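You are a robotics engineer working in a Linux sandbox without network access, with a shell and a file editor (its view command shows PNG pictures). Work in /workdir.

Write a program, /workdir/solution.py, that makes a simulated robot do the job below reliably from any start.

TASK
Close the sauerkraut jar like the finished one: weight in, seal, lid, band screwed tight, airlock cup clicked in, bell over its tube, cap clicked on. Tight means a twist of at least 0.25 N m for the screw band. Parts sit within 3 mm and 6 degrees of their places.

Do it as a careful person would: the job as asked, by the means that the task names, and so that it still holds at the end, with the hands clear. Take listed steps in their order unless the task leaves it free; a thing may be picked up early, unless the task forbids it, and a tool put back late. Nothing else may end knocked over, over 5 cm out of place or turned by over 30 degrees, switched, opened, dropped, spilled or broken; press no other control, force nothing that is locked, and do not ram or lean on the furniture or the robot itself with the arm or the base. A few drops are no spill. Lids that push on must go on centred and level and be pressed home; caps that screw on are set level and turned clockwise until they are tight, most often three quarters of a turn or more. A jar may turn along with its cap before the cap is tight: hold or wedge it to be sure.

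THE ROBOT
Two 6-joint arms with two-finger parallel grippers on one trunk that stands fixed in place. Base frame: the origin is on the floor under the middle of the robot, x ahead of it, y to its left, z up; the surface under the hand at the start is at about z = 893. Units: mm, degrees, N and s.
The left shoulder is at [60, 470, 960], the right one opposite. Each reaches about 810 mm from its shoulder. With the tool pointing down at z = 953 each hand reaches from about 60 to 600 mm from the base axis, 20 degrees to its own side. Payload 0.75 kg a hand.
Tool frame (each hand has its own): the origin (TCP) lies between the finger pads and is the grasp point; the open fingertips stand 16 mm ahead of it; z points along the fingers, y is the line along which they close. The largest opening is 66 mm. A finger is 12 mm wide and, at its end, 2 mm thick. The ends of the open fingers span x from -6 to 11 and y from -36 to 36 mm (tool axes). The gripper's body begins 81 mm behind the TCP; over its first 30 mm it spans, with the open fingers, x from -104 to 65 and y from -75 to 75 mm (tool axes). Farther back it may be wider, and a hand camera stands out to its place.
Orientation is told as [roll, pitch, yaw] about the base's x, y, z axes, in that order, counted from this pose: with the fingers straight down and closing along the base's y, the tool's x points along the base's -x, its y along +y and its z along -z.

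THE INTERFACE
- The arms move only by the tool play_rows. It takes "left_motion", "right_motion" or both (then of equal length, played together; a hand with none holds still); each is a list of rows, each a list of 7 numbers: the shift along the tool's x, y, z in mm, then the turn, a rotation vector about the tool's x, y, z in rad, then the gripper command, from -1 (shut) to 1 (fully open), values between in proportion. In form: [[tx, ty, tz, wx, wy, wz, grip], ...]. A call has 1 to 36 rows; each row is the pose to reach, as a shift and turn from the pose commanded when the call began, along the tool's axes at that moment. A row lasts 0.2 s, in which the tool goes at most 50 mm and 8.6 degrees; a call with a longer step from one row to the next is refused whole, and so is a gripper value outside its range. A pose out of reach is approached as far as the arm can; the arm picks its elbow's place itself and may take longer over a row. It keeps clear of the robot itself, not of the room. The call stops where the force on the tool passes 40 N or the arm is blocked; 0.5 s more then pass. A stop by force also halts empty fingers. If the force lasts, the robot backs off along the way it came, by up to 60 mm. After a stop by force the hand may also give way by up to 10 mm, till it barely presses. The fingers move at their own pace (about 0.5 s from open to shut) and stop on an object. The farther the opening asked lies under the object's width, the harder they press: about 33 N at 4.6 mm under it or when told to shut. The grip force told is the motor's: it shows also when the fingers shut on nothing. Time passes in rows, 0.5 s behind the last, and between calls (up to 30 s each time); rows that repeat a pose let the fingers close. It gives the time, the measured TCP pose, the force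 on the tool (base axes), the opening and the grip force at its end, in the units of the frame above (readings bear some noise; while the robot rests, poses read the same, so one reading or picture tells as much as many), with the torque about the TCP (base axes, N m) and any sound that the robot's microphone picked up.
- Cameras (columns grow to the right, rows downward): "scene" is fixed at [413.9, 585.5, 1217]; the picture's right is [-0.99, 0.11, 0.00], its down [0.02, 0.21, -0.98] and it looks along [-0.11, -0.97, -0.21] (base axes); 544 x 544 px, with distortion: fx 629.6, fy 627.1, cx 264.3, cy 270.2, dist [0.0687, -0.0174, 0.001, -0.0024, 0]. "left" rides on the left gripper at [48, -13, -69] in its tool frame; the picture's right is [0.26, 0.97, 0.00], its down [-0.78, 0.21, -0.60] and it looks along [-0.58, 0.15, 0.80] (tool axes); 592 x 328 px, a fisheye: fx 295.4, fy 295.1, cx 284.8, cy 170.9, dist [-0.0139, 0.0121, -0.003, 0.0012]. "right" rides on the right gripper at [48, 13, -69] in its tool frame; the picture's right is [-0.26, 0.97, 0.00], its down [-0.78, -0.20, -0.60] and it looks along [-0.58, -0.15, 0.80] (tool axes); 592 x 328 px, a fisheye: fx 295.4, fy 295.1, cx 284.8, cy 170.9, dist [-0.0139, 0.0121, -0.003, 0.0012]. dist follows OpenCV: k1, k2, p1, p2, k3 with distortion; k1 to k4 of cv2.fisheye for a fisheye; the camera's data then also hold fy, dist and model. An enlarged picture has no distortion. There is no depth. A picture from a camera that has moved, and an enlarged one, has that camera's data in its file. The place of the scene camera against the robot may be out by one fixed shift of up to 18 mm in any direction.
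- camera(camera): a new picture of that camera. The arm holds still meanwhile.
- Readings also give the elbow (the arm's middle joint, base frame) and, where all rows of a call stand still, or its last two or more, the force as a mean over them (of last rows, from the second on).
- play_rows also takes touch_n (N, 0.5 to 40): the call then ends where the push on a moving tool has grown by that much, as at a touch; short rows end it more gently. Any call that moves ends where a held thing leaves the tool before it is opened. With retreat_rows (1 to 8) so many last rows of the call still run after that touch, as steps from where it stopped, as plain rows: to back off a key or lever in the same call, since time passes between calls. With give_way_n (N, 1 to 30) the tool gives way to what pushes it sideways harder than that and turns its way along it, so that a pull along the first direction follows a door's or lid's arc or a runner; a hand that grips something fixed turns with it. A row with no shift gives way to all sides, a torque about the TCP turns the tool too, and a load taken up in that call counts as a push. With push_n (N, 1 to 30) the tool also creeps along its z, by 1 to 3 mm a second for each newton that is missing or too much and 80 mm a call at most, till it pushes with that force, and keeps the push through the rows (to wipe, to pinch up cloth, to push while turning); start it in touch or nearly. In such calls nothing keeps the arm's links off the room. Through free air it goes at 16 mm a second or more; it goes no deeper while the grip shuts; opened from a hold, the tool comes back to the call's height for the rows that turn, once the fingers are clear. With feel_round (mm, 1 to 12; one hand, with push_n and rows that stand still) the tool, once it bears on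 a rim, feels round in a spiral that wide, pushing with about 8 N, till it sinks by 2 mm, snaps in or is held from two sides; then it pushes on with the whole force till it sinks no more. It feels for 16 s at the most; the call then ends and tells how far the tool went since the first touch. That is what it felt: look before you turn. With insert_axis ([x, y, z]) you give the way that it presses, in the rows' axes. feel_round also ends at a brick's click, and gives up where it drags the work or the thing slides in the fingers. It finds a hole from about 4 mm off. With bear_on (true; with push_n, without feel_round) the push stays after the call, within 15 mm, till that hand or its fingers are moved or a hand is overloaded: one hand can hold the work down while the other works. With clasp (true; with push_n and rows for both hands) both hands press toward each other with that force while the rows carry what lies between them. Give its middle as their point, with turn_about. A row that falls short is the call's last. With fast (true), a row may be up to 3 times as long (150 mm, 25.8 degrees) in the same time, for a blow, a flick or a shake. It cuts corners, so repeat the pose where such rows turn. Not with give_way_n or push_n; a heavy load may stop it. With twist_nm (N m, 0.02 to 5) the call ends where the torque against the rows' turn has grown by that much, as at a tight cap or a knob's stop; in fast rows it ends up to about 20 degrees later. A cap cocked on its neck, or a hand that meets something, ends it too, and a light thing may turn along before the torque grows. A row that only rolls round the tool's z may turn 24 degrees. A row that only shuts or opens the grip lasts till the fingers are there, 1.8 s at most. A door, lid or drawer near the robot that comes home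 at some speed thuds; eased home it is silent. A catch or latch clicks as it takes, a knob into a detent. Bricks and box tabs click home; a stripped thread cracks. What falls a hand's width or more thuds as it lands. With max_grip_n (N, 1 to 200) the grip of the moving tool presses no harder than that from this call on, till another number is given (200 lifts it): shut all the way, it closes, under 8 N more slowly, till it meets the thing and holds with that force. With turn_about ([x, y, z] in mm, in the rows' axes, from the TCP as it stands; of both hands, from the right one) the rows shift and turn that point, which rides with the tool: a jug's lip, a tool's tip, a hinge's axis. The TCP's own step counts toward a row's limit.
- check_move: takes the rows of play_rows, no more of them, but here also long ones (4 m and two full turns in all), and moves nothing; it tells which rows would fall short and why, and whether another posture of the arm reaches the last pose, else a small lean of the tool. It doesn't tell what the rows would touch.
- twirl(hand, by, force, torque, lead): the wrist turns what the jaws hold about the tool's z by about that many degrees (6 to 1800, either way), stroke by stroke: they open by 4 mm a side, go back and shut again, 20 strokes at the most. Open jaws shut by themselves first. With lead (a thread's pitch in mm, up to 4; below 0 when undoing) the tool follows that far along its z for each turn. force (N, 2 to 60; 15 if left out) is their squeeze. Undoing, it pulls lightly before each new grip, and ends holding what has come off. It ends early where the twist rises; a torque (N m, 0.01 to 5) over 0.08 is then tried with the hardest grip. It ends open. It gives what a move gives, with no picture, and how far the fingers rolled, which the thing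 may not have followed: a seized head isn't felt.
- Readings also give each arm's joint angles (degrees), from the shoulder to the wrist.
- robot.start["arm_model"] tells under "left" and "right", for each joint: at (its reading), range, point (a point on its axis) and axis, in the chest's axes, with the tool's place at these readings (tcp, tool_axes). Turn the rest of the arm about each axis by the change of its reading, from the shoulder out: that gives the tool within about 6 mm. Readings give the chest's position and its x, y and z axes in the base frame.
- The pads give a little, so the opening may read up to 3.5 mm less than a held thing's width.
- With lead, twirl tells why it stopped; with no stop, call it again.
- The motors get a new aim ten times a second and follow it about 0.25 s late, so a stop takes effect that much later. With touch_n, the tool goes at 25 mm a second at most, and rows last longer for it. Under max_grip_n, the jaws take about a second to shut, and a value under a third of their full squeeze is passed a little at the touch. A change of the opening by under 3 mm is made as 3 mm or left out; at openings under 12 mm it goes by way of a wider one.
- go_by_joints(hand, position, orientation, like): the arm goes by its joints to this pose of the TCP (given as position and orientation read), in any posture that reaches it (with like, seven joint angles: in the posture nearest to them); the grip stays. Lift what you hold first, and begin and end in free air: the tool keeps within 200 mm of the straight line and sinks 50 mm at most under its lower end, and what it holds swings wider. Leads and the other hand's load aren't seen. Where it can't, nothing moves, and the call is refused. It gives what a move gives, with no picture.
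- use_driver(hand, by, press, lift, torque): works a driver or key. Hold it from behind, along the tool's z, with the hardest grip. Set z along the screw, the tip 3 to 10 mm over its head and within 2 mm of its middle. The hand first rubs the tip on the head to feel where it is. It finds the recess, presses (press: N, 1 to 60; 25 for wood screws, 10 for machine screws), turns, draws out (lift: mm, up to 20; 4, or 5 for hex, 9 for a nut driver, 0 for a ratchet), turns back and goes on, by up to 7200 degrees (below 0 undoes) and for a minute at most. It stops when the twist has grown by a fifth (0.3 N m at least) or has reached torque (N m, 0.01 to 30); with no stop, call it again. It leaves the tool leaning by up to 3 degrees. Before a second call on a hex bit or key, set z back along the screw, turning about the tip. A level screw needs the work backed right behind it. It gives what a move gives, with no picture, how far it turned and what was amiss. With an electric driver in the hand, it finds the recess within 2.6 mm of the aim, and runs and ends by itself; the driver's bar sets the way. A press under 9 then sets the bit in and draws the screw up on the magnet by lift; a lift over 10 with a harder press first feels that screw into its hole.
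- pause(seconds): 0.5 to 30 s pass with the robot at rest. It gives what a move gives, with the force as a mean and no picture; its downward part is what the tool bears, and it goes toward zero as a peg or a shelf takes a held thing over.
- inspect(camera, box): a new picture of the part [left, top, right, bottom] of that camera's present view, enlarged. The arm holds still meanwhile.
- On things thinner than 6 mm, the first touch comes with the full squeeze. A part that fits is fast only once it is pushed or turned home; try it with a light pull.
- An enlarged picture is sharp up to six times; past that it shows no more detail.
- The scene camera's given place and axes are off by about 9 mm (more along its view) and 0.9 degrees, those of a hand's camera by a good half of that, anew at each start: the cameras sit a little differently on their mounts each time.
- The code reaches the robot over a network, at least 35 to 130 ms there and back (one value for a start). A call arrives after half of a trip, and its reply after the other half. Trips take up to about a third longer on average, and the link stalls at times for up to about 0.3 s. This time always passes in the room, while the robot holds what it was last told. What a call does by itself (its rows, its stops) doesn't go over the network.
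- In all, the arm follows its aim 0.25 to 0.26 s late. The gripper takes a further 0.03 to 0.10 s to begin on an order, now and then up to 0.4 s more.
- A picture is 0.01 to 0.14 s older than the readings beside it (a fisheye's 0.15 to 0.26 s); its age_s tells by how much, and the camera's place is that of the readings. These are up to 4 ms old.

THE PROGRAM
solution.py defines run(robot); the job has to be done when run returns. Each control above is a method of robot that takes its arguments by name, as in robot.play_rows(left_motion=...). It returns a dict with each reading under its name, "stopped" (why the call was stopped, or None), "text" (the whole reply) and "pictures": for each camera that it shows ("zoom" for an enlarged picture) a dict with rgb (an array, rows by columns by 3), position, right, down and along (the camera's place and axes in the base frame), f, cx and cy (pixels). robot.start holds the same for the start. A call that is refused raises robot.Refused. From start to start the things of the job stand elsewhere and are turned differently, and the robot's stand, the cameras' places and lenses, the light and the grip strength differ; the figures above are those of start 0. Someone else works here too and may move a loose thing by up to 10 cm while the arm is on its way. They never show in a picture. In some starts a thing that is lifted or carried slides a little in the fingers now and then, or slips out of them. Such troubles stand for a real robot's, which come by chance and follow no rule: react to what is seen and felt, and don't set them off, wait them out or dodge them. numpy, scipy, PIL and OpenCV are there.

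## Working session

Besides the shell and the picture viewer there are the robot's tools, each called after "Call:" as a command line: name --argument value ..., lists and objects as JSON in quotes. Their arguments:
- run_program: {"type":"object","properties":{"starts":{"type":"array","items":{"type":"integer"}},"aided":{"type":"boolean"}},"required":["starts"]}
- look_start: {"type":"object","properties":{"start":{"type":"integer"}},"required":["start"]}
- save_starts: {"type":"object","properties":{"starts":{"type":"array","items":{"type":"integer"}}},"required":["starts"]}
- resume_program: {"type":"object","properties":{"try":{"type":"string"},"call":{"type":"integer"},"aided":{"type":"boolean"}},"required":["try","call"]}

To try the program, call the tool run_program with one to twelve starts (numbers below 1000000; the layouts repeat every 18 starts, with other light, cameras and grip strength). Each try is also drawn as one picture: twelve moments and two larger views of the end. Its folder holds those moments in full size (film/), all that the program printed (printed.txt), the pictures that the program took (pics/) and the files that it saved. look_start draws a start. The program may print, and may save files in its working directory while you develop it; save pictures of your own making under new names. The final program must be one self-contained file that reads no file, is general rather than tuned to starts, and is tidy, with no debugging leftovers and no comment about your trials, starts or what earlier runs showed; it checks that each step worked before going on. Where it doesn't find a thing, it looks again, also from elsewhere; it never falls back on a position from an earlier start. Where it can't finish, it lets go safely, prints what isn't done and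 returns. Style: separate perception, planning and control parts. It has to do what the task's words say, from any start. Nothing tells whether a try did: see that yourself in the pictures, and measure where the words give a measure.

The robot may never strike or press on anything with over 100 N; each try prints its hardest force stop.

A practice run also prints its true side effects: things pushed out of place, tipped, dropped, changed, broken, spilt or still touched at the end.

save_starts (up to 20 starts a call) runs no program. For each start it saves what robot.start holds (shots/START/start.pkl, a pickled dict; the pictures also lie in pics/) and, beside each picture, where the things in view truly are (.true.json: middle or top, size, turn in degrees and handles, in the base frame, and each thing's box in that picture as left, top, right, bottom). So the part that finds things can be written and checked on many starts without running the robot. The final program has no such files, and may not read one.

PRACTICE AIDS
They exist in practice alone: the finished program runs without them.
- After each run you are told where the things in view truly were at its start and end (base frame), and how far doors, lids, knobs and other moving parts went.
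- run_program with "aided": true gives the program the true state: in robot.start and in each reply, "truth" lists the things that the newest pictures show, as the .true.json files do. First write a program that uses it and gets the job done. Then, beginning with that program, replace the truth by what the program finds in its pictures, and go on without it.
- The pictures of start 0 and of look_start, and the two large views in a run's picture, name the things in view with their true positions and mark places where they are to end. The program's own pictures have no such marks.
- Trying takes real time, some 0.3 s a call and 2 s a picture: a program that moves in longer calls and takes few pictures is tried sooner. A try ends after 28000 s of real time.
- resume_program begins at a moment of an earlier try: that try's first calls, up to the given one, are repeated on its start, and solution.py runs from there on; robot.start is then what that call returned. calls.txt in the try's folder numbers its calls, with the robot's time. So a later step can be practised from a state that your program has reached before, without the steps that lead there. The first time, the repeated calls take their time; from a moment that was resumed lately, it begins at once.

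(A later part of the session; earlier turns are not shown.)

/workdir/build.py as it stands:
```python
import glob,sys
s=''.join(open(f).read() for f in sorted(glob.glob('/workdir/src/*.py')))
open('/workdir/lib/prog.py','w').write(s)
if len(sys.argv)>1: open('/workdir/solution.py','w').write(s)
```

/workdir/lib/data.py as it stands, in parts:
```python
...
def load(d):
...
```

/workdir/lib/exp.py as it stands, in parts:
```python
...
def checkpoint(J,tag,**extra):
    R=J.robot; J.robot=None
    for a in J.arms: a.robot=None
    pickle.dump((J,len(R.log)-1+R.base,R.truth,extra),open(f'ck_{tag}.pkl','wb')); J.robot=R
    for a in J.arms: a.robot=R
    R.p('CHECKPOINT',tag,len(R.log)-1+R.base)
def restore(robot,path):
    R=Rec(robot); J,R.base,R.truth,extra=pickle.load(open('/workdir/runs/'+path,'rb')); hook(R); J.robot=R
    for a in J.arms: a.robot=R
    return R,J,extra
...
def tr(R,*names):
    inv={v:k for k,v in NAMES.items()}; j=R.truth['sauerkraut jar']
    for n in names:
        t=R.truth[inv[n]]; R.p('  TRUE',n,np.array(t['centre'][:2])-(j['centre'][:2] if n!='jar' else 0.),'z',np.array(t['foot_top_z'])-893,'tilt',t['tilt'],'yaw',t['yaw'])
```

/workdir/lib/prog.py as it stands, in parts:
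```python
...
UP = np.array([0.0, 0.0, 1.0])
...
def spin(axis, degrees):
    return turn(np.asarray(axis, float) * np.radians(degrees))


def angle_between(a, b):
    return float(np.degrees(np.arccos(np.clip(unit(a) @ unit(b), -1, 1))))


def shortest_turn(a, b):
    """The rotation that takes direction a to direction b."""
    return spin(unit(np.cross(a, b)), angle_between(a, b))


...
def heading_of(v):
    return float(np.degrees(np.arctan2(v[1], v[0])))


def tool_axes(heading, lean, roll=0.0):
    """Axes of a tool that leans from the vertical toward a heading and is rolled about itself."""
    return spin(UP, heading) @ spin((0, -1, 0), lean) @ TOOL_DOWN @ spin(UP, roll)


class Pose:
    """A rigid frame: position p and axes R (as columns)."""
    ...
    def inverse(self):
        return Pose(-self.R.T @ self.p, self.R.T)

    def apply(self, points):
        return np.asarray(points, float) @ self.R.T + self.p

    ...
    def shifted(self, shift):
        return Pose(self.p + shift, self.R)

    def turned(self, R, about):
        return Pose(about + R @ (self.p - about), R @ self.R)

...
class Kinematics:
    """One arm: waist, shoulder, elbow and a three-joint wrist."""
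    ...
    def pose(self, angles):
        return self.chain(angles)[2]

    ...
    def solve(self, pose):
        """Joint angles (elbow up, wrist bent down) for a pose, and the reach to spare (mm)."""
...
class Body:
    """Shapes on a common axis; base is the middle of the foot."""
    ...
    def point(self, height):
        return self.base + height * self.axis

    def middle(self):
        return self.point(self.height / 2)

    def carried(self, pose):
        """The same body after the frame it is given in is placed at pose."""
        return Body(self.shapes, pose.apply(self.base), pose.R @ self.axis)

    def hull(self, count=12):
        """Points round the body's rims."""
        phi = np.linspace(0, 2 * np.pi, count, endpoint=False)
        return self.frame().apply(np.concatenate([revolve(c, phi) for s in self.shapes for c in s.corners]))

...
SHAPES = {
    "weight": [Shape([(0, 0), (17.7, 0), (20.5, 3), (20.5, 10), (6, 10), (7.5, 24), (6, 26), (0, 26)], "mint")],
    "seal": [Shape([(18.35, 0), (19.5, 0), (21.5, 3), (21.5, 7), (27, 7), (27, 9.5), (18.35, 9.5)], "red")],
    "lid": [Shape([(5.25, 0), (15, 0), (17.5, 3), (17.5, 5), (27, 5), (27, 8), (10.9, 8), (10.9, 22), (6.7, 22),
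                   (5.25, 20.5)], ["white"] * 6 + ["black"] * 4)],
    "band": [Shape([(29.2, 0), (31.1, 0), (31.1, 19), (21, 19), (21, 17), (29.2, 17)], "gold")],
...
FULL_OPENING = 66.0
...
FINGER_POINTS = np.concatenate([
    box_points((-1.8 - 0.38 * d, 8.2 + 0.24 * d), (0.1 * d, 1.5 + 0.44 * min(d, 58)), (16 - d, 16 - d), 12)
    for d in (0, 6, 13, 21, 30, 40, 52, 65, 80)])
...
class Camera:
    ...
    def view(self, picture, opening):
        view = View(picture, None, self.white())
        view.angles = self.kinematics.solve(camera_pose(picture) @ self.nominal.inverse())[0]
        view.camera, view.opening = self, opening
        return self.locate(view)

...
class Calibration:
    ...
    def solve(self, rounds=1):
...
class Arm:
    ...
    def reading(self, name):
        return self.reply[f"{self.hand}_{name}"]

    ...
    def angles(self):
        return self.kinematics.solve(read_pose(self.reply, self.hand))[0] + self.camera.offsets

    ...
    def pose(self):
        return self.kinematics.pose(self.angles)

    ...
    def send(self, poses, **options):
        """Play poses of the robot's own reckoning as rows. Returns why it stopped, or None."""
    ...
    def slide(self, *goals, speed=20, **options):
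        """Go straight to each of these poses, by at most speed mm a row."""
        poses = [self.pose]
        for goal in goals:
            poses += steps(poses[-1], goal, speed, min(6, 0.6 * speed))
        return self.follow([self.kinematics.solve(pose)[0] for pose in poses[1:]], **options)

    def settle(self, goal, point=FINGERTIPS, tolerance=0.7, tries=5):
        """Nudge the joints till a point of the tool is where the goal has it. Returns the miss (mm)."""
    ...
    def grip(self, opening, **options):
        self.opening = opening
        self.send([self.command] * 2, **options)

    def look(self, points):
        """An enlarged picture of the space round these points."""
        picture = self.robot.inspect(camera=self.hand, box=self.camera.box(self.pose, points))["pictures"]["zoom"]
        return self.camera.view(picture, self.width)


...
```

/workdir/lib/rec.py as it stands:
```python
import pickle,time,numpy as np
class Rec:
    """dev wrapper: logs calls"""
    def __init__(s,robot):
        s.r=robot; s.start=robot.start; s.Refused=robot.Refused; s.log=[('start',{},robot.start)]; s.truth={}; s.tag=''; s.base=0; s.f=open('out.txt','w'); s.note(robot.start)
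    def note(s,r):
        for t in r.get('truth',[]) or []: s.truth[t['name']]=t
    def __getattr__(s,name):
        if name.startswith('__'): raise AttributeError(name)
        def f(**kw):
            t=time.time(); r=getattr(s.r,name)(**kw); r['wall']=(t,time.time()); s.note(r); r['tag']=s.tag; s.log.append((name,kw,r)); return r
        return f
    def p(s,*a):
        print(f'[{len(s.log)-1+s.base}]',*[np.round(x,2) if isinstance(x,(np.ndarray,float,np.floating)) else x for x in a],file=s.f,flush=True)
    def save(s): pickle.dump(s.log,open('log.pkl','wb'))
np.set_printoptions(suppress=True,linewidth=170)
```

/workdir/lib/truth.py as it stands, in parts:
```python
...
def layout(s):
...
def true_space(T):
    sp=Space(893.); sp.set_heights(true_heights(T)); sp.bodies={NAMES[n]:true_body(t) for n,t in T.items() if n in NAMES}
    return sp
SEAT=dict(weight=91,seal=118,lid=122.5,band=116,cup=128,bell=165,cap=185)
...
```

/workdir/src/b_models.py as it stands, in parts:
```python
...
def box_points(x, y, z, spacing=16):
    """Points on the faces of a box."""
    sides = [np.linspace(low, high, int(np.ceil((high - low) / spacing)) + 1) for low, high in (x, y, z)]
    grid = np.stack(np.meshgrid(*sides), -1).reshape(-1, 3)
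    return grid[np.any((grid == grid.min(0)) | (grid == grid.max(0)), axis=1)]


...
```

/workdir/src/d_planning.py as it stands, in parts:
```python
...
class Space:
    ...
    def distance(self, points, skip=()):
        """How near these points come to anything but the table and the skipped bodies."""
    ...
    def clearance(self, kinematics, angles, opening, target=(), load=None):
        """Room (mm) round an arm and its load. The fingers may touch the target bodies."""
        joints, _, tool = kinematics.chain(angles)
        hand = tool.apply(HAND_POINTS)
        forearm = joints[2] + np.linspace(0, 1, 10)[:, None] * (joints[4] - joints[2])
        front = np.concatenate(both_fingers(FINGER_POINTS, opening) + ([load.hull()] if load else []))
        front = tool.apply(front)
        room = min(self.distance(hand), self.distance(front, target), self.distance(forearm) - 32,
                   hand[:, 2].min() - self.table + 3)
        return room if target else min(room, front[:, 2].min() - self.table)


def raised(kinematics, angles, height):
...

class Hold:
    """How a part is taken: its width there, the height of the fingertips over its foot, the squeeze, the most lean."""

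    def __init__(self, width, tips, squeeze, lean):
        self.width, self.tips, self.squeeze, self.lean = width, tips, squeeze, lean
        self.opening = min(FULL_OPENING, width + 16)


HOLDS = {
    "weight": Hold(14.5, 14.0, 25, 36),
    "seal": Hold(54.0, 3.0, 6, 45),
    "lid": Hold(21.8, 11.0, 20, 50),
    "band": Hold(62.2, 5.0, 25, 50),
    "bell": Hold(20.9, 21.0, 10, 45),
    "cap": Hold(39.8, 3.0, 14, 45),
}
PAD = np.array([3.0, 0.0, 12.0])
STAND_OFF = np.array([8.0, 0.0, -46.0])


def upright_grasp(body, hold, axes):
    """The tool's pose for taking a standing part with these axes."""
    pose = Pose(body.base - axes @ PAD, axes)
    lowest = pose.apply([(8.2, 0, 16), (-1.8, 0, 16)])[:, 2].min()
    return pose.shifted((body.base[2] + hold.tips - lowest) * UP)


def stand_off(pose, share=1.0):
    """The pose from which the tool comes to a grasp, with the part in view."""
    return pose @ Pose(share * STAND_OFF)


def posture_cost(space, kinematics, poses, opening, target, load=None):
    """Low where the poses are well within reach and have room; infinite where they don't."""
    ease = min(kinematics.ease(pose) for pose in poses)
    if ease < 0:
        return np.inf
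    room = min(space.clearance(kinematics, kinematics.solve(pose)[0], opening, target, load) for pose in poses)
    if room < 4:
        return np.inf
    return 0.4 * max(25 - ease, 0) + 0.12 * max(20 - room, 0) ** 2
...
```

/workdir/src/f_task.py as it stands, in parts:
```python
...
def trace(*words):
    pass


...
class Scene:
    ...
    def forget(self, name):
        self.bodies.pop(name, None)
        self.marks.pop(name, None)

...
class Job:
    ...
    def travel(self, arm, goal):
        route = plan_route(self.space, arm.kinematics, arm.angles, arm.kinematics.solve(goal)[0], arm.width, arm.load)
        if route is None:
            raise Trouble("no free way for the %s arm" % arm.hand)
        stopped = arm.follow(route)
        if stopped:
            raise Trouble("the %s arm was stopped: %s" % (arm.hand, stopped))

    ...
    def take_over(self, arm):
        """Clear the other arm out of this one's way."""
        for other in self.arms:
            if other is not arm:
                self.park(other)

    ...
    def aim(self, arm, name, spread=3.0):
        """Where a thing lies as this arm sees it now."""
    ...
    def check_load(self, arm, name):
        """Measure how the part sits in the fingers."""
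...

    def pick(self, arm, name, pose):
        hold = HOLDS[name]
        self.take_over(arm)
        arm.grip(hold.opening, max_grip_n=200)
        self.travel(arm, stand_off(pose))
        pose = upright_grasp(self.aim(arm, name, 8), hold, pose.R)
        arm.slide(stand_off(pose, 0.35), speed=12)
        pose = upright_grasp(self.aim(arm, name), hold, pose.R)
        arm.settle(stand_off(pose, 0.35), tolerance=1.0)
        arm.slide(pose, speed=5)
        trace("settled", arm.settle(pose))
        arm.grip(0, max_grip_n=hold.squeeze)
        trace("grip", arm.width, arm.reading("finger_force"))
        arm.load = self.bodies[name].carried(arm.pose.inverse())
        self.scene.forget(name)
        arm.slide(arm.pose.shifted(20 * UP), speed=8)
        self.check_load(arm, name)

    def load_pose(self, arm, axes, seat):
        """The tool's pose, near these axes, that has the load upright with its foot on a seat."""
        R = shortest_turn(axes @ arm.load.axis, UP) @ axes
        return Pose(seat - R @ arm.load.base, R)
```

View /workdir/start0/pics/000_scene.png

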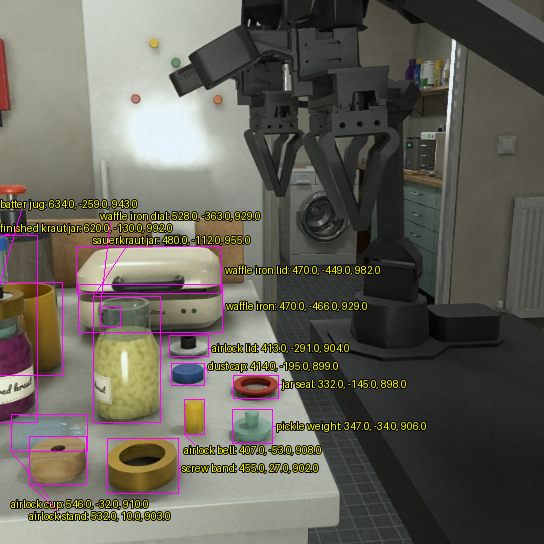

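```bash
cd /workdir; ls runs runs/014_start3 runs/015_start3; cat runs/014_start3/out.txt | tail -40; cat runs/015_start3/out.txt | cut -c1-600 | head; python3 -c "
import json
for t in json.load(open('shots/0/pics/000_scene.true.json'))['things']: print(t)
"
```

```text
runs:
002_start1
003_start3
004_start2
004_start3
005_start3
006_start0
007_start0
007_start14
007_start4
008_start4
009_start2
009_start6
010_start23
011_start23
012_start3
013_start3
014_start3
015_start3

runs/014_start3:
calls.txt
ck_around.pkl
ck_end.pkl
film
film.png
log.pkl
out.txt
ov
pics
printed.txt
solution.py

runs/015_start3:
calls.txt
film
film.png
log.pkl
out.txt
ov
pics
printed.txt
solution.py
[194] aim band [0.19 2.88 0.4 ] tilt 0.22 sup 0.8 0.85 251 [0.11 0.08 0.17]
[195] [(np.float64(1.2982133305119874), -20, 90), (np.float64(2.6617732992947225), -30, 90), (np.float64(3.0191137957997456), -30, 85), (np.float64(3.199712907099317), -20, 85), (np.float64(3.534309791088043), -30, 80)]
[196] [  75.05   27.56  107.35 -133.62   54.37  149.25] [75.2, 27.4, 0.0, 107.4, -134.2, 54.6, 148.8]
[197] aim band [-0.15  0.63  0.08] tilt 0.41 sup 0.64 0.61 189 [0.35 0.21 0.2 ]
[198] aim jar [-2.6  -0.26 -0.45] tilt 0.55 sup 0.63 0.55 122 [0.62 0.35 0.31]
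[200] aim band [-0.57  0.75  0.34] tilt 0.41 sup 0.71 0.59 219 [0.17 0.11 0.14]
[201] aim jar [ 0.56  0.51 -0.16] tilt 0.27 sup 0.78 0.63 119 [0.34 0.2  0.22]
[211] 0.64
[212] holder 53.0 31.8
[214]   TRUE jar [425. 112.] z [  0. 125.] tilt 0 yaw -101.0
[214]   TRUE band [0. 0.] z [119. 138.] tilt 0 yaw -145.0
[216] aim band [-0.58  0.21 -0.86] tilt 0.4 sup 0.78 0.85 311 [0.07 0.04 0.15]
[223] settle 0.7
[223]   TRUE band [0. 0.] z [119. 138.] tilt 0 yaw -145.0
[223]   TRUE jar [425. 112.] z [  0. 125.] tilt 0 yaw -101.0
[223] CHECKPOINT around 223
[225]    rel 44.0 jar -101.0 [425.0, 112.0, 955.0] 0 band [1013.0, 1032.0] lid [1016.0, 1039.0]
[226] turn 0 60.5 None [-0.07, -0.22, 0.09] [-3.2, 1.9, 0.1] -9.32 [-0.07  0.27  0.64] [-0.11, 0.05, 0.18]
[227]    rel 73.0 jar -101.0 [425.0, 112.0, 956.0] 0 band [1012.0, 1031.0] lid [1016.0, 1039.0]
[228] turn 1 60.5 None [0.13, 0.03, 0.08] [4.6, -4.7, 0.5] -40.31 [0.63 0.27 0.35] [-0.11, 0.05, 0.18]
[229]    rel 104.0 jar -101.0 [426.0, 112.0, 956.0] 0 band [1012.0, 1031.0] lid [1016.0, 1039.0]
[230] turn 2 60.5 None [0.35, 0.2, 0.11] [15.5, -13.9, 4.9] -69.94 [0.43 0.58 0.05] [-0.11, 0.05, 0.18]
[231]    rel 134.0 jar -101.0 [425.0, 113.0, 956.0] 0 band [1012.0, 1031.0] lid [1016.0, 1039.0]
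[232] turn 3 60.5 None [0.27, 0.3, 0.03] [12.8, -11.0, 8.1] -100.08 [ 0.54  0.48 -0.46] [-0.11, 0.05, 0.18]
[233]    rel 164.0 jar -101.0 [425.0, 113.0, 955.0] 0 band [1011.0, 1030.0] lid [1016.0, 1039.0]
[234] turn 4 60.5 None [-0.4, -0.18, 0.05] [-13.3, 12.3, -6.7] -129.72 [ 0.54  0.17 -0.56] [-0.11, 0.05, 0.18]
[235]    rel 194.0 jar -101.0 [425.0, 113.0, 956.0] 0 band [1011.0, 1030.0] lid [1016.0, 1039.0]
[236] turn 5 60.5 None [0.21, 0.19, 0.05] [11.8, -11.1, 4.3] -160.07 [ 0.44 -0.13 -0.84] [-0.11, 0.05, 0.18]
[237]    rel 224.0 jar -101.0 [425.0, 113.0, 956.0] 0 band [1011.0, 1030.0] lid [1016.0, 1039.0]
[237] CHECKPOINT end 237
[238] 0.05 ['time_s: 335.8', 'left_position: [423.9, 113.1, 1078.8]', 'left_orientation: [0.5, 0.0, 140.3]', 'left_wrist_torque: [-0.12, -0.26, 0.01]', 'left_grip_width: 65.9', 'left_joint angles: [44.3, 39.3, 0.0, 26.3, 0.5, 114.3, -175.3]', 'stopped: the force on the tool changed by as much as was asked; the commanded pose is now the measured one', 'fingers rolled: 0.0', 'strokes: 0']
[239]    rel 224.0 jar -101.0 [425.0, 113.0, 955.0] 0 band [1011.0, 1030.0] lid [1016.0, 1039.0] [1011.0, 1022.0]
[240] 0.05 ['time_s: 340.1', 'left_position: [424.4, 113.3, 1074.8]', 'left_orientation: [0.2, 0.0, 140.3]', 'left_mean force: [1.05, -0.95, -1.45]', 'left_wrist_torque: [0.03, -0.08, -0.01]', 'left_grip_width: 0.0', 'left_joint angles: [44.3, 38.6, 0.0, 28.5, 0.3, 112.8, -175.3]', 'fingers rolled: 0.0', 'strokes: 0', 'stopped: the jaws are shut, and hold nothing']
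[241]    rel 224.0 jar -101.0 [425.0, 113.0, 955.0] 0 band [1011.0, 1030.0] lid [1016.0, 1039.0] [1011.0, 1022.0]
[242] 0.3 ['time_s: 342.3', 'left_position: [424.3, 113.2, 1075.3]', 'left_orientation: [0.3, 0.1, 140.3]', 'left_mean force: [1.63, -1.52, -1.28]', 'left_wrist_torque: [-0.01, -0.07, 0.02]', 'left_grip_width: 0.0', 'left_joint angles: [44.3, 38.5, 0.0, 28.5, 0.3, 112.8, -175.3]', 'fingers rolled: 0.0', 'strokes: 0', 'stopped: the jaws are shut, and hold nothing']
[243]    rel 224.0 jar -101.0 [425.0, 113.0, 955.0] 0 band [1011.0, 1030.0] lid [1016.0, 1039.0] [1011.0, 1022.0]
[244] 0.3 ['time_s: 344.5', 'left_position: [424.3, 113.1, 1075.4]', 'left_orientation: [0.3, 0.1, 140.3]', 'left_mean force: [1.69, -1.64, -0.62]', 'left_wrist_torque: [0.03, -0.08, 0.03]', 'left_grip_width: 0.0', 'left_joint angles: [44.3, 38.5, 0.0, 28.5, 0.3, 112.8, -175.3]', 'fingers rolled: 0.0', 'strokes: 0', 'stopped: the jaws are shut, and hold nothing']
[245]    rel 224.0 jar -101.0 [425.0, 113.0, 955.0] 0 band [1011.0, 1030.0] lid [1016.0, 1039.0] [1011.0, 1022.0]
[246] 0.5 ['time_s: 346.7', 'left_position: [424.2, 113.1, 1075.8]', 'left_orientation: [0.3, 0.2, 140.3]', 'left_mean force: [2.04, -1.69, -0.73]', 'left_wrist_torque: [-0.01, -0.07, 0.0]', 'left_grip_width: 0.0', 'left_joint angles: [44.3, 38.5, 0.0, 28.5, 0.3, 112.8, -175.3]', 'fingers rolled: 0.0', 'strokes: 0', 'stopped: the jaws are shut, and hold nothing']
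[247]    rel 224.0 jar -101.0 [425.0, 113.0, 955.0] 0 band [1011.0, 1030.0] lid [1016.0, 1039.0] [1011.0, 1022.0]
{'name': 'sauerkraut jar', 'centre': [480.0, -112.0, 955.0], 'size': [70.0, 70.0, 125.0], 'yaw': 111.0, 'tilt': 0, 'foot_top_z': [893.0, 1018.0], 'box': [93, 296, 160, 422]}
{'name': 'pickle weight', 'centre': [347.0, -34.0, 906.0], 'size': [41.0, 41.0, 26.0], 'yaw': 177.0, 'tilt': 0, 'foot_top_z': [893.0, 919.0], 'box': [232, 409, 272, 443]}
{'name': 'jar seal', 'centre': [332.0, -145.0, 898.0], 'size': [54.0, 54.0, 10.0], 'yaw': -82.0, 'tilt': 0, 'foot_top_z': [893.0, 902.0], 'box': [233, 375, 278, 398]}
{'name': 'airlock lid', 'centre': [413.0, -291.0, 904.0], 'size': [54.0, 54.0, 22.0], 'yaw': 121.0, 'tilt': 0, 'foot_top_z': [893.0, 915.0], 'box': [169, 335, 208, 356]}
{'name': 'airlock bell', 'centre': [407.0, -53.0, 908.0], 'size': [21.0, 21.0, 31.0], 'yaw': 25.0, 'tilt': 0, 'foot_top_z': [893.0, 924.0], 'box': [184, 399, 204, 434]}
{'name': 'screw band', 'centre': [455.0, 27.0, 902.0], 'size': [62.0, 62.0, 19.0], 'yaw': 176.0, 'tilt': 0, 'foot_top_z': [893.0, 912.0], 'box': [107, 438, 178, 493]}
{'name': 'airlock cup', 'centre': [546.0, -32.0, 910.0], 'size': [34.0, 34.0, 65.0], 'yaw': 84.0, 'tilt': 90, 'foot_top_z': [893.0, 927.0], 'box': [11, 414, 87, 451]}
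{'name': 'dust cap', 'centre': [414.0, -195.0, 899.0], 'size': [40.0, 40.0, 12.0], 'yaw': 171.0, 'tilt': 0, 'foot_top_z': [893.0, 905.0], 'box': [171, 363, 204, 385]}
{'name': 'airlock stand', 'centre': [532.0, 10.0, 903.0], 'size': [48.0, 48.0, 21.0], 'yaw': 180.0, 'tilt': 0, 'foot_top_z': [893.0, 914.0], 'box': [29, 436, 86, 484]}
{'name': 'waffle iron lid', 'centre': [470.0, -449.0, 982.0], 'handles': [[470.0, -330.0, 981.0]], 'moves': 'turns', 'axis': [1.0, 0.0, 0.0], 'pivot': [470.0, -548.0, 963.0], 'now': -0.0, 'shut_open': [0.0, 100.0], 'box': [76, 246, 221, 293]}
{'name': 'finished kraut jar', 'centre': [620.0, -130.0, 992.0], 'size': [70.0, 70.0, 197.0], 'yaw': -135.0, 'tilt': 0, 'foot_top_z': [893.0, 1090.0], 'box': [-19, 235, 37, 422]}
{'name': 'waffle iron dial', 'centre': [528.0, -363.0, 929.0], 'handles': [[528.0, -362.0, 929.0]], 'moves': 'turns', 'axis': [0.0, -1.0, 0.0], 'pivot': [528.0, -370.0, 929.0], 'now': 0.0, 'shut_open': [0.0, 90.0], 'box': [100, 306, 120, 326]}
{'name': 'waffle iron', 'centre': [470.0, -466.0, 929.0], 'size': [216.0, 189.0, 72.0], 'yaw': 180.0, 'tilt': 0, 'foot_top_z': [893.0, 965.0], 'box': [78, 284, 222, 332]}
{'name': 'batter jug', 'centre': [634.0, -259.0, 943.0], 'size': [145.0, 112.0, 100.0], 'yaw': 110.0, 'tilt': 0, 'foot_top_z': [893.0, 993.0], 'handles': [[612.0, -198.0, 950.0]], 'box': [-19, 282, 62, 375]}
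```

```bash
cd /workdir; cat > solution.py <<'E'
import sys; sys.path.insert(0,'/workdir/lib')
from exp import *
def run(robot):
    R,J,x=restore(robot,'014_start3/ck_end.pkl'); arm,hd=J.arms; P=x['P']; b=x['b']
    try:
        def peek():
            arm.look(b.hull()); t=R.truth; R.p('   rel',(t['sauerkraut jar']['yaw']-t['screw band']['yaw'])%360,'jar',t['sauerkraut jar']['yaw'],t['sauerkraut jar']['centre'],t['sauerkraut jar']['tilt'],'band',t['screw band']['foot_top_z'],'lid',t['airlock lid']['foot_top_z'],t['jar seal']['foot_top_z'])
        def roll(by,step=20,lead=0,**o):
            n=int(np.ceil(abs(by)/step)); c=arm.command
            s=arm.send([c@Pose((0,0,lead*by*k/n/360),spin(UP,by*k/n)) for k in range(1,n+1)],**o)
            R.p('roll',by,s,arm.angles[5],'w',arm.width,'tq',arm.reading('wrist_torque'),arm.reading('contact_force'),arm.pose.p-P.p,[l for l in arm.reply['text'].split('\n') if 'sound' in l or 'twist' in l],'hd',arm.reply['right_wrist_torque'])
            return s
        tight=False
        for k in range(4):
            arm.grip(66,max_grip_n=200); peek()
            roll(arm.angles[5]-160); peek()
            arm.grip(0,max_grip_n=30)
            for j in range(4):
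                s=roll(80,10,3,twist_nm=0.3); peek()
                if s: tight=True;break
            if tight: break
        checkpoint(J,'tight',P=P,b=b)
        for tq in (.1,.2,.3):
            roll(15,3,twist_nm=tq); peek()
    finally: R.save()
E
python3 build.py
```

```text
(no output)
```

Call:
resume_program --try "014_start3" --call 237 --aided true

```text
start 3: the program ran to its end; ended at 342 s after 26 calls; force stops 0; side effects: pk jar is still touched; pk band is still touched; picture: runs/016_start3/film.png
truly, at the start (base frame, mm): sauerkraut jar middle [422.0, 113.0, 955.0], turned -100.0 degrees; pickle weight middle [326.0, 250.0, 906.0], turned -129.0 degrees; jar seal middle [331.0, 138.0, 898.0], turned -113.0 degrees; airlock lid middle [383.0, -54.0, 904.0], turned -52.0 degrees; airlock bell middle [478.0, -59.0, 908.0], turned 94.0 degrees; screw band middle [441.0, 209.0, 902.0], turned -158.0 degrees; airlock cup middle [660.0, 183.0, 910.0], turned -98.0 degrees; dust cap middle [427.0, 27.0, 899.0], turned 156.0 degrees; waffle iron lid middle [470.0, -248.0, 982.0], turned to -0.0 degrees (shut 0.0, open 100.0); waffle iron dial middle [528.0, -162.0, 929.0], turned to 0.0 degrees (shut 0.0, open 90.0); airlock stand middle [532.0, 210.0, 903.0], turned -180.0 degrees; waffle iron middle [470.0, -265.0, 929.0], turned -180.0 degrees; finished kraut jar middle [620.0, 70.0, 992.0], turned -135.0 degrees; batter jug middle [634.0, -59.0, 943.0], turned 110.0 degrees
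truly, at the end (base frame, mm): sauerkraut jar middle [425.0, 114.0, 956.0], turned -98.0 degrees; pickle weight middle [427.0, 114.0, 996.0], turned -137.0 degrees; jar seal middle [424.0, 114.0, 1016.0], turned -110.0 degrees; airlock lid middle [424.0, 114.0, 1026.0], turned -31.0 degrees; airlock bell middle [478.0, -59.0, 908.0], turned 94.0 degrees; screw band middle [425.0, 114.0, 1016.0], turned 17.0 degrees; airlock cup middle [660.0, 183.0, 910.0], turned -98.0 degrees; dust cap middle [427.0, 27.0, 899.0], turned 156.0 degrees; airlock stand middle [532.0, 210.0, 903.0], turned -180.0 degrees; finished kraut jar middle [620.0, 70.0, 992.0], turned -135.0 degrees; top baking drawer middle [540.0, 56.0, 743.0], slid to 0.0 (shut 0.0, open 392.0); batter jug middle [634.0, -59.0, 943.0], turned 110.0 degrees; waffle iron dial middle [528.0, -162.0, 929.0], turned to 0.0 degrees (shut 0.0, open 90.0); waffle iron lid middle [470.0, -248.0, 982.0], turned to -0.0 degrees (shut 0.0, open 100.0); waffle iron middle [470.0, -265.0, 929.0], turned -180.0 degrees; bean measure middle [809.0, -60.0, 923.0], turned 0.0 degrees
truly, parts that move: waffle iron lid turns from 0 (shut) to 100 (open) degrees: -0 at the start, -0 to -0 on the way, -0 at the end; waffle iron dial turns from 0 (shut) to 90 (open) degrees: 0 at the start, 0 to 0 on the way, 0 at the end; top baking drawer slides from 0 (shut) to 392 (open) mm: 0 at the start, 0 to 0 on the way, 0 at the end
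```

```bash
cd /workdir; cat $(ls -d runs/* | tail -1)/out.txt | cut -c1-330
```

```text
[239]    rel 224.0 jar -101.0 [425.0, 113.0, 956.0] 0 band [1011.0, 1030.0] lid [1016.0, 1039.0] [1011.0, 1022.0]
[240] roll -320.35 None 159.74 w 65.9 tq [0.14, 0.14, 0.04] [8.3, -7.5, 2.6] [ 0.44 -0.23 -0.14] [] hd [0.06, -0.06, -0.06]
[241]    rel 224.0 jar -101.0 [425.0, 113.0, 956.0] 0 band [1011.0, 1030.0] lid [1016.0, 1039.0] [1011.0, 1022.0]
[243] roll 80 None 80.25 w 60.3 tq [0.1, 0.32, 0.03] [9.9, -10.3, 4.7] [-0.27 -0.43 -1.15] [] hd [0.07, -0.06, -0.12]
[244]    rel 304.0 jar -101.0 [425.0, 113.0, 956.0] 0 band [1010.0, 1029.0] lid [1016.0, 1039.0] [1011.0, 1022.0]
[245] roll 80 None 0.51 w 60.3 tq [-0.33, -0.11, 0.03] [-9.3, 8.1, -7.5] [-0.97  0.48 -1.66] [] hd [0.12, 0.0, -0.09]
[246]    rel 23.0 jar -101.0 [424.0, 113.0, 956.0] 0 band [1009.0, 1028.0] lid [1016.0, 1039.0] [1012.0, 1022.0]
[247] roll 80 None -79.49 w 60.3 tq [-0.13, 0.19, 0.03] [0.1, -0.2, 0.1] [-0.17  0.28 -2.25] [] hd [0.02, -0.15, -0.1]
[248]    rel 103.0 jar -101.0 [425.0, 113.0, 956.0] 1 band [1008.0, 1028.0] lid [1016.0, 1039.0] [1012.0, 1023.0]
[249] roll 80 None -159.32 w 60.3 tq [0.25, 0.05, 0.08] [8.1, -7.3, 1.5] [ 0.04 -0.12 -3.44] [] hd [-0.02, -0.08, -0.1]
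[250]    rel 183.0 jar -101.0 [425.0, 113.0, 956.0] 0 band [1007.0, 1027.0] lid [1016.0, 1039.0] [1012.0, 1022.0]
[252]    rel 183.0 jar -101.0 [425.0, 112.0, 956.0] 0 band [1007.0, 1026.0] lid [1016.0, 1038.0] [1012.0, 1021.0]
[253] roll -319.82 None 159.38 w 65.9 tq [-0.17, -0.12, -0.01] [0.2, 0.2, -1.8] [-0.46  0.18 -3.34] [] hd [0.0, 0.08, -0.03]
[254]    rel 183.0 jar -101.0 [425.0, 112.0, 956.0] 0 band [1007.0, 1026.0] lid [1016.0, 1038.0] [1012.0, 1021.0]
[256] roll 80 stopped in row 8 (left hand): the torque grew by the amount asked; the commanded pose is now the measured one 93.25 w 60.3 tq [0.2, 0.32, -0.4] [8.2, -7.2, 7.5] [ 1.54  2.88 -3.53] [] hd [0.14, 0.04, 0.19]
[257]    rel 245.0 jar -98.0 [425.0, 114.0, 956.0] 0 band [1006.0, 1026.0] lid [1015.0, 1038.0] [1011.0, 1021.0]
[257] CHECKPOINT tight 257
[258] roll 15 stopped in row 3 (left hand): the torque grew by the amount asked; the commanded pose is now the measured one 93.24 w 60.3 tq [0.25, 0.55, -0.05] [8.6, -9.1, 8.9] [ 1.54  2.78 -3.53] [] hd [0.12, -0.02, -0.06]
[259]    rel 245.0 jar -98.0 [425.0, 114.0, 956.0] 0 band [1006.0, 1026.0] lid [1015.0, 1038.0] [1011.0, 1021.0]
[260] roll 15 stopped in row 3 (left hand): the torque grew by the amount asked; the commanded pose is now the measured one 93.23 w 60.3 tq [0.29, 0.56, -0.01] [8.9, -10.0, 9.2] [ 1.64  2.78 -3.63] [] hd [0.04, 0.03, -0.08]
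[261]    rel 245.0 jar -98.0 [425.0, 114.0, 956.0] 0 band [1006.0, 1026.0] lid [1015.0, 1038.0] [1011.0, 1021.0]
[262] roll 15 stopped in row 3 (left hand): the torque grew by the amount asked; the commanded pose is now the measured one 93.15 w 60.3 tq [0.29, 0.5, 0.01] [9.6, -8.6, 9.5] [ 1.64  2.78 -3.63] [] hd [0.03, 0.05, -0.04]
[263]    rel 245.0 jar -98.0 [425.0, 114.0, 956.0] 0 band [1006.0, 1026.0] lid [1015.0, 1038.0] [1011.0, 1021.0]
```

```bash
cd /workdir
cat runs/012_start3/solution.py; cat runs/014_start3/solution.py | head -50; cat build.py; ls runs/014_start3/pics | tail -30 | tr '\n' ' '
```

```text
import sys; sys.path.insert(0,'/workdir/lib')
from exp import *
def run(robot):
    R,J=seeded(robot,3); checkpoint(J,'survey')
    try:
      for name in ('weight','seal','lid','band'):
        jar=J.bodies['jar']
        c,arm,pose=plan_upright_grasps(J.space,J.arms,name,jar.point(SEAT[name]),J.stack)[0]
        R.p('PLAN',name,arm.hand,c,angle_between(pose.R[:,2],-UP))
        J.pick(arm,name,pose)
        c,P=setting_poses(J.space,arm.kinematics,arm.load,arm.pose.R,jar.point(SEAT[name]),arm.width,J.stack)[0]
        J.travel(arm,J.load_pose(arm,P.R,jar.point(150)))
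        J.check_load(arm,name); tr(R,name,'jar'); R.p('est',arm.load.carried(arm.pose).base-J.bodies['jar'].base)
        jar=J.aim(arm,'jar',8)
        arm.slide(J.load_pose(arm,P.R,jar.point(130))); arm.settle(J.load_pose(arm,P.R,jar.point(130)),arm.load.base)
        J.check_load(arm,name); tr(R,name); R.p('est',arm.load.carried(arm.pose).base-jar.base)
        checkpoint(J,name,P=P,hand=J.arms.index(arm),jar=jar)
        for h in np.arange(126,SEAT[name]-4,-3 if name!='weight' else -6):
            st=arm.slide(J.load_pose(arm,P.R,jar.point(h)),speed=3); R.p('down',h,arm.load.carried(arm.pose).base-jar.base,arm.reading('contact_force'),arm.width,st,arm.reply['text'][-60:] if 'sound' in arm.reply['text'] else '')
        J.check_load(arm,name); tr(R,name)
        arm.grip(min(66,arm.width+6),max_grip_n=200); b=arm.load.carried(arm.pose); arm.load=None
        arm.slide(arm.pose.shifted(40*UP),speed=10); arm.grip(66)
        arm.slide(stand_off(arm.pose,.5))
        J.bodies[name]=Body(b.shapes,jar.point(SEAT[name])); J.stack+=(name,)
        J.aim(arm,name,8); tr(R,name,'jar')
      checkpoint(J,'end')
    finally: R.save()
import sys; sys.path.insert(0,'/workdir/lib')
from exp import *
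def run(robot):
    R,J,x=restore(robot,'012_start3/ck_end.pkl'); arm,hd=J.arms
    try:
        for a in J.arms: a.camera.fitted=a.camera.fitted.shifted([2.7,0,0])
        J.scene.calibration.solve(4)
        J.scene.forget('band'); J.bodies['band']=Body(SHAPES['band'],J.bodies['jar'].point(119)+(2,0,0))
        b=J.aim(arm,'band',8); jar=Body(SHAPES['jar'],[*b.base[:2],J.scene.table]); J.scene.forget('jar'); J.bodies['jar']=jar
        J.travel(arm,Pose(jar.point(235)+(-70,80,0),tool_axes(-45,10)))
        out=heading_of(jar.base-hd.kinematics.shoulder); C=[]
        def neck(Rm,j): return Pose(j.point(98)-Rm@PAD,Rm)
        for sw in range(-60,61,10):
            for lean in(80,85,90):
                P=neck(tool_axes(out+sw,lean),jar); c=posture_cost(J.space,hd.kinematics,[P,P@Pose((0,0,-60))],66,J.stack); C.append((c+(90-lean)*.2+.05*abs(sw),sw,lean,P))
        C.sort(key=lambda e:e[0]); R.p([e[:3] for e in C[:5]]); P=C[0][3]
        J.travel(hd,P@Pose((0,0,-110))); R.p(hd.angles,hd.reading('joint angles')); J.aim(hd,'band',10); J.aim(hd,'jar',10)
        hd.slide(P@Pose((0,0,-55))); b2=J.aim(hd,'band',3); J.aim(hd,'jar',3); P=neck(P.R,Body(jar.shapes,[*b2.base[:2],J.scene.table]))
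        hd.slide(P@Pose((0,0,-22))); hd.settle(P@Pose((0,0,-22))); hd.slide(P,speed=8); R.p(hd.settle(P)); hd.grip(0,max_grip_n=200); R.p('holder',hd.width,hd.reading('finger_force'))
        hd.look(hd.pose.apply([(0,-50,10),(0,50,10),(-50,0,10)])); R.camera(camera='scene'); tr(R,'jar','band')
        hold=HOLDS['band']; axes=tool_axes(heading_of(b.base-arm.kinematics.shoulder),0,-20)
        def over(b): return Pose(b.point(20),axes)
        arm.slide(stand_off(over(b),.8)); b=J.aim(arm,'band'); P=over(b)
        arm.slide(P.shifted(18*UP)); arm.settle(P.shifted(18*UP)); arm.slide(P,speed=5); R.p('settle',arm.settle(P)); tr(R,'band','jar')
        checkpoint(J,'around',P=P,b=b)
        def peek():
            arm.look(b.hull()); t=R.truth; R.p('   rel',(t['sauerkraut jar']['yaw']-t['screw band']['yaw'])%360,'jar',t['sauerkraut jar']['yaw'],t['sauerkraut jar']['centre'],t['sauerkraut jar']['tilt'],'band',t['screw band']['foot_top_z'],'lid',t['airlock lid']['foot_top_z'])
        arm.grip(0,max_grip_n=25); peek()
        for k in range(6):
            T=arm.pose; st=arm.slide(Pose(P.p-(k+1)*.25*UP,spin(UP,-30*(k+1))@P.R),speed=10,twist_nm=0.3)
            R.p('turn',k,arm.width,st,arm.reading('wrist_torque'),arm.reading('contact_force'),arm.angles[5],arm.pose.p-P.p,hd.reading('wrist_torque')); peek()
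            if st: R.p(arm.reply['text']); break
        checkpoint(J,'end',P=P,b=b)
    finally: R.save()
import glob,sys
s=''.join(open(f).read() for f in sorted(glob.glob('/workdir/src/*.py')))
open('/workdir/lib/prog.py','w').write(s)
if len(sys.argv)>1: open('/workdir/solution.py','w').write(s)
227_zoom.json 227_zoom.png 230_zoom.json 230_zoom.png 231_zoom.json 231_zoom.png 233_zoom.json 233_zoom.png 234_zoom.json 234_zoom.png 248_zoom.json 248_zoom.png 249_scene.json 249_scene.png 251_zoom.json 251_zoom.png 260_zoom.json 260_zoom.png 263_zoom.json 263_zoom.png 265_zoom.json 265_zoom.png 267_zoom.json 267_zoom.png 269_zoom.json 269_zoom.png 271_zoom.json 271_zoom.png 273_zoom.json 273_zoom.png 
```

```bash
cd /workdir; python3 - <<'E'
s=open('src/d_planning.py').read()
i=s.index('class Hold:')
s=s[:i]+'''class Hold:
    """How a part is taken: its width, the fingertips' height over its foot, the squeeze (N) and the most lean.
    sideways lists the places along its axis where it can be taken when it lies."""

    def __init__(self, width, tips, squeeze, lean, sideways=()):
        self.width, self.tips, self.squeeze, self.lean, self.sideways = width, tips, squeeze, lean, sideways
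        self.opening = min(FULL_OPENING, width + 14)


HOLDS = {
    "weight": Hold(14.5, 14.0, 25, 36),
    "seal": Hold(54.0, 3.0, 6, 48),
    "lid": Hold(21.8, 11.0, 20, 54),
    "band": Hold(62.2, 5.0, 25, 48),
    "cup": Hold(34.0, 48.0, 20, 48, (45, 35, 55)),
    "bell": Hold(20.9, 21.0, 10, 48, (25,)),
    "cap": Hold(39.8, 3.0, 14, 48),
}
PAD = np.array([3.0, 0.0, 12.0])
STAND_OFF = np.array([8.0, 0.0, -46.0])


def lies(body):
    return abs(body.axis[2]) < 0.7


def resting_frame(body):
    """A frame at the foot of a thing on the table; it turns with a thing that lies."""
    return Pose(body.base, spin(UP, heading_of(body.axis) if lies(body) else 0))


def upright_grasp(body, hold, axes):
    """The tool's pose for taking a standing part with these axes."""
    pose = Pose(body.base - axes @ PAD, axes)
    lowest = pose.apply([(8.2, 0, 16), (-1.8, 0, 16)])[:, 2].min()
    return pose.shifted((body.base[2] + hold.tips - lowest) * UP)


def grasp_groups(body, hold, outward):
    """Lists of (cost, pose) for taking a part; within a list it sits alike in the fingers."""
    if not lies(body):
        for lean in range(hold.lean, -1, -6):
            for roll in (0, 180):
                yield [(0.25 * lean + 0.04 * abs(swing) + roll / 18,
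                        upright_grasp(body, hold, tool_axes(outward + swing, lean, roll)))
                       for swing in range(-90, 91, 15)]
        return
    for rank, along in enumerate(hold.sideways):
        for slant in range(-24, 49, 12):
            for side in (0, 180):
                axes = tool_axes(heading_of(-body.axis), slant, side)
                yield [(2 * rank + 0.1 * abs(slant - 20) + 0.2 * abs(roll),
                        Pose(body.point(along) - axes @ (PAD - (0, 0, 1)), axes).turned(spin(body.axis, roll), body.base))
                       for roll in range(-32, 33, 8)]


def stand_off(pose, share=1.0):
    """The pose from which the tool comes to a grasp, with the part in view."""
    return pose @ Pose(share * STAND_OFF)


def posture_cost(space, kinematics, poses, opening, target, load=None):
    """Low where the poses are well within reach and have room; infinite where they don't."""
    ease = min(kinematics.ease(pose) for pose in poses)
    if ease < 0:
        return np.inf
    room = np.inf
    for pose in poses:
        room = min(room, space.clearance(kinematics, kinematics.solve(pose)[0], opening, target, load))
        if room < 4:
            return np.inf
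    return 0.4 * max(25 - ease, 0) + 0.12 * max(20 - room, 0) ** 2


def righted(axes, load):
    """The tool axes nearest to these that have the load upright."""
    return shortest_turn(axes @ load.axis, UP) @ axes


def setting_poses(space, kinematics, load, axes, seat, opening, stack):
    """(cost, pose) for each heading in which a load, held with these tool axes, can be set upright on a seat."""
    axes = righted(axes, load)
    outward = heading_of(seat - kinematics.shoulder) - heading_of(axes[:, 2] - 0.01 * axes[:, 0])
    found = []
    for swing in range(-75, 76, 15):
        R = spin(UP, outward + swing) @ axes
        pose = Pose(seat - R @ load.base, R)
        cost = posture_cost(space, kinematics, [pose, pose.shifted(32 * UP)], opening, stack, load)
        found.append((cost + 0.05 * abs(swing), pose))
    return sorted(found, key=lambda entry: entry[0])


def plan_grasps(space, arms, name, seat=None, stack=()):
    """(cost, arm, pose) for the ways to take a part, best first. With a seat, only those that let it be set there."""
    body, hold, found = space.bodies[name], HOLDS[name], []
    for arm in arms:
        kinematics = arm.kinematics
        for group in grasp_groups(body, hold, heading_of(body.base - kinematics.shoulder)):
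            setting = 0.0 if seat is None else None
            for cost, pose in group:
                cost += posture_cost(space, kinematics, [pose, stand_off(pose), pose.shifted(20 * UP)], hold.opening, (name,))
                if np.isfinite(cost) and setting is None:
                    setting = setting_poses(space, kinematics, body.carried(pose.inverse()), pose.R, seat, hold.opening,
                                            stack + (name,))[0][0]
                if np.isfinite(cost) and np.isfinite(setting):
                    found.append((cost + setting, arm, pose))
    return sorted(found, key=lambda entry: entry[0])
'''
s=s.replace('''        room = min(self.distance(hand), self.distance(front, target), self.distance(forearm) - 32,
                   hand[:, 2].min() - self.table + 3)
        return room if target else min(room, front[:, 2].min() - self.table)''','''        room = min(self.distance(hand), self.distance(front, target), self.distance(forearm) - 32,
                   hand[:, 2].min() - self.table + 3)
        if target:
            return min(room, 8 * (front[:2 * len(FINGER_POINTS), 2].min() - self.table))
        return min(room, front[:, 2].min() - self.table)''')
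open('src/d_planning.py','w').write(s)
E
python3 build.py
cat > t_plan.py <<'E'
import sys,time; sys.path.insert(0,'lib')
from truth import *
class A: pass
for s in range(18):
    st=pickle.load(open(f'shots/{s}/start.pkl','rb')); arms=[]
    for h in('left','right'):
        a=A(); a.hand=h; a.kinematics=Kinematics(st,h); arms.append(a)
    sp=true_space(layout(s)); jar=sp.bodies['jar']; stack=('jar',)
    for n in('weight','seal','lid','band'):
        sp.bodies[n]=Body(SHAPES[n],jar.point(SEAT[n])); stack+=(n,)
    t=time.time(); c=sp.bodies['cup']
    P=plan_grasps(sp,arms,'cup',jar.point(128),stack); Q=plan_grasps(sp,arms,'cup')
    def d(P):
        if not P: return 'NONE'
        k,a,p=P[0]; return '%5.1f %s slant %3.0f lean %2.0f along %.0f cam %s n=%d'%(k,a.hand[0],np.degrees(np.arcsin(-p.R[:,2]@c.axis)),angle_between(p.R[:,2],-UP),(p.apply(PAD)-c.base)@c.axis,'stem' if p.R[:,0]@c.axis<0 else 'mouth',len(P))
    print(s,[int(np.linalg.norm((c.middle()-a.kinematics.shoulder)[:2])) for a in arms],[int((heading_of(-c.axis)-heading_of(c.base-a.kinematics.shoulder)+180)%360-180) for a in arms],'stand %.0f jar %.0f'%(c.distance(sp.bodies['stand'].hull(36)).min(),jar.distance(c.hull()).min()),d(P),'|',d(Q),'%.1fs'%(time.time()-t))
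E
python3 t_plan.py
```

```text
0 [698, 654] [-138, 129] stand 1 jar 48 NONE | NONE 0.3s
1 [662, 686] [116, 29] stand 39 jar 73  33.0 l slant -12 lean 27 along 35 cam mouth n=7 |  18.5 l slant -24 lean 29 along 35 cam mouth n=11 0.7s
2 [534, 958] [1, -68] stand 110 jar 181   1.9 l slant  24 lean 24 along 45 cam mouth n=117 |   0.4 l slant  24 lean 24 along 45 cam mouth n=117 1.6s
3 [665, 886] [16, -53] stand 74 jar 177   4.8 l slant  36 lean 37 along 44 cam mouth n=50 |   3.3 l slant  36 lean 37 along 44 cam mouth n=50 1.0s
4 [576, 813] [-126, 146] stand 0 jar 67 NONE | NONE 0.4s
5 [666, 792] [104, 26] stand 40 jar 106  29.6 l slant -12 lean 27 along 45 cam mouth n=9 |  28.1 l slant -12 lean 27 along 45 cam mouth n=11 0.6s
6 [589, 617] [-29, -130] stand 50 jar 45   1.9 l slant  24 lean 24 along 45 cam mouth n=116 |   0.4 l slant  24 lean 24 along 45 cam mouth n=140 1.6s
7 [522, 864] [2, -76] stand -1 jar 105  23.5 l slant  24 lean 25 along 55 cam mouth n=42 |  22.0 l slant  24 lean 25 along 55 cam mouth n=42 1.1s
8 [616, 836] [-56, -136] stand 26 jar 99  14.5 l slant  24 lean 24 along 35 cam mouth n=57 |  13.0 l slant  24 lean 24 along 35 cam mouth n=57 1.3s
9 [661, 874] [82, 11] stand 80 jar 128  20.2 l slant   0 lean 24 along 35 cam mouth n=6 |  19.4 l slant   0 lean 24 along 35 cam mouth n=6 0.5s
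10 [483, 686] [-124, 124] stand 74 jar 40   5.1 l slant  24 lean 29 along 45 cam stem n=83 |   3.6 l slant  24 lean 29 along 45 cam stem n=87 1.7s
11 [568, 799] [-138, 132] stand 2 jar 68 NONE | NONE 0.5s
12 [644, 693] [125, 36] stand 19 jar 35 NONE |  34.9 l slant -24 lean 25 along 35 cam mouth n=1 0.5s
13 [645, 855] [112, 37] stand 63 jar 150  25.2 l slant -12 lean 20 along 35 cam mouth n=11 |  11.9 l slant -24 lean 29 along 45 cam mouth n=15 0.6s
14 [599, 712] [-93, 172] stand 73 jar 37  31.3 l slant  12 lean 27 along 55 cam stem n=3 |  29.8 l slant  12 lean 27 along 55 cam stem n=3 0.6s
15 [615, 540] [38, -65] stand 97 jar 69   1.9 r slant  24 lean 24 along 45 cam mouth n=196 |   0.4 r slant  24 lean 24 along 45 cam mouth n=256 2.8s
16 [663, 846] [-151, 129] stand 59 jar 176  28.6 l slant -24 lean 29 along 35 cam stem n=7 |  12.5 l slant -24 lean 29 along 35 cam mouth n=12 0.4s
17 [472, 705] [-130, 119] stand 73 jar 62   5.1 l slant  24 lean 29 along 45 cam stem n=94 |   3.6 l slant  24 lean 29 along 45 cam stem n=102 1.8s
```

```bash
cd /workdir; python3 - <<'E'
s=open('src/f_task.py').read()
i=s.index('    def pick(self'); 
s=s[:i]+'''    def pick(self, arm, name, pose):
        hold = HOLDS[name]
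        relative = resting_frame(self.bodies[name]).inverse() @ pose
        self.take_over(arm)
        arm.grip(hold.opening, max_grip_n=200)
        self.travel(arm, stand_off(pose))
        pose = resting_frame(self.aim(arm, name, 8)) @ relative
        arm.slide(stand_off(pose, 0.45), speed=12)
        body = self.aim(arm, name)
        pose = resting_frame(body) @ relative
        arm.settle(stand_off(pose, 0.45), tolerance=1.0)
        arm.slide(pose, speed=5)
        trace("settled", arm.settle(pose))
        arm.grip(0, max_grip_n=hold.squeeze)
        trace("grip", arm.width, arm.reading("finger_force"))
        arm.load = body.carried(arm.pose.inverse())
        self.scene.forget(name)
        arm.slide(arm.pose.shifted(20 * UP), speed=8)
        self.check_load(arm, name)

    def load_pose(self, arm, axes, seat):
        """The tool's pose, near these axes, that has the load upright with its foot on a seat."""
        R = righted(axes, arm.load)
        return Pose(seat - R @ arm.load.base, R)
'''
open('src/f_task.py','w').write(s)
E
python3 build.py
cat > solution.py <<'E'
import sys; sys.path.insert(0,'/workdir/lib')
from exp import *
def run(robot):
    R,J,x=restore(robot,'016_start3/ck_tight.pkl'); arm,hd=J.arms
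    try:
        arm.grip(66,max_grip_n=200); arm.slide(arm.pose.shifted(50*UP),speed=10)
        hd.grip(66); hd.slide(hd.pose@Pose((0,0,-70)),speed=12)
        F=np.array([620,70,893.]); hd.look(F+box_points((-30,30),(-30,30),(110,200))); R.p('finished')
        jar=J.bodies['jar']; J.scene.forget('band'); J.scene.forget('lid'); J.bodies['band']=Body(SHAPES['band'],jar.point(113.5)); J.bodies['lid']=Body(SHAPES['lid'],jar.point(122.5))
        b=J.aim(arm,'band',8); jar.base[:2]=b.base[:2]
        c,a,pose=plan_grasps(J.space,J.arms,'cup',jar.point(128),J.stack)[0]
        J.pick(a,'cup',pose); tr(R,'cup')
        checkpoint(J,'cuppicked')
        c,P=setting_poses(J.space,a.kinematics,a.load,a.pose.R,jar.point(128),a.width,J.stack)[0]
        R.p(c,a.kinematics.solve(P)[0])
        J.travel(a,J.load_pose(a,P.R,jar.point(170)))
        J.check_load(a,'cup'); tr(R,'cup','jar'); R.p('est',a.load.carried(a.pose).middle()-jar.base)
        b=J.aim(a,'band',8); l=J.aim(a,'lid',3); R.p(b.base,l.base)
        checkpoint(J,'cupover',P=P,b=b)
    finally: R.save()
E
```

```text
(no output)
```

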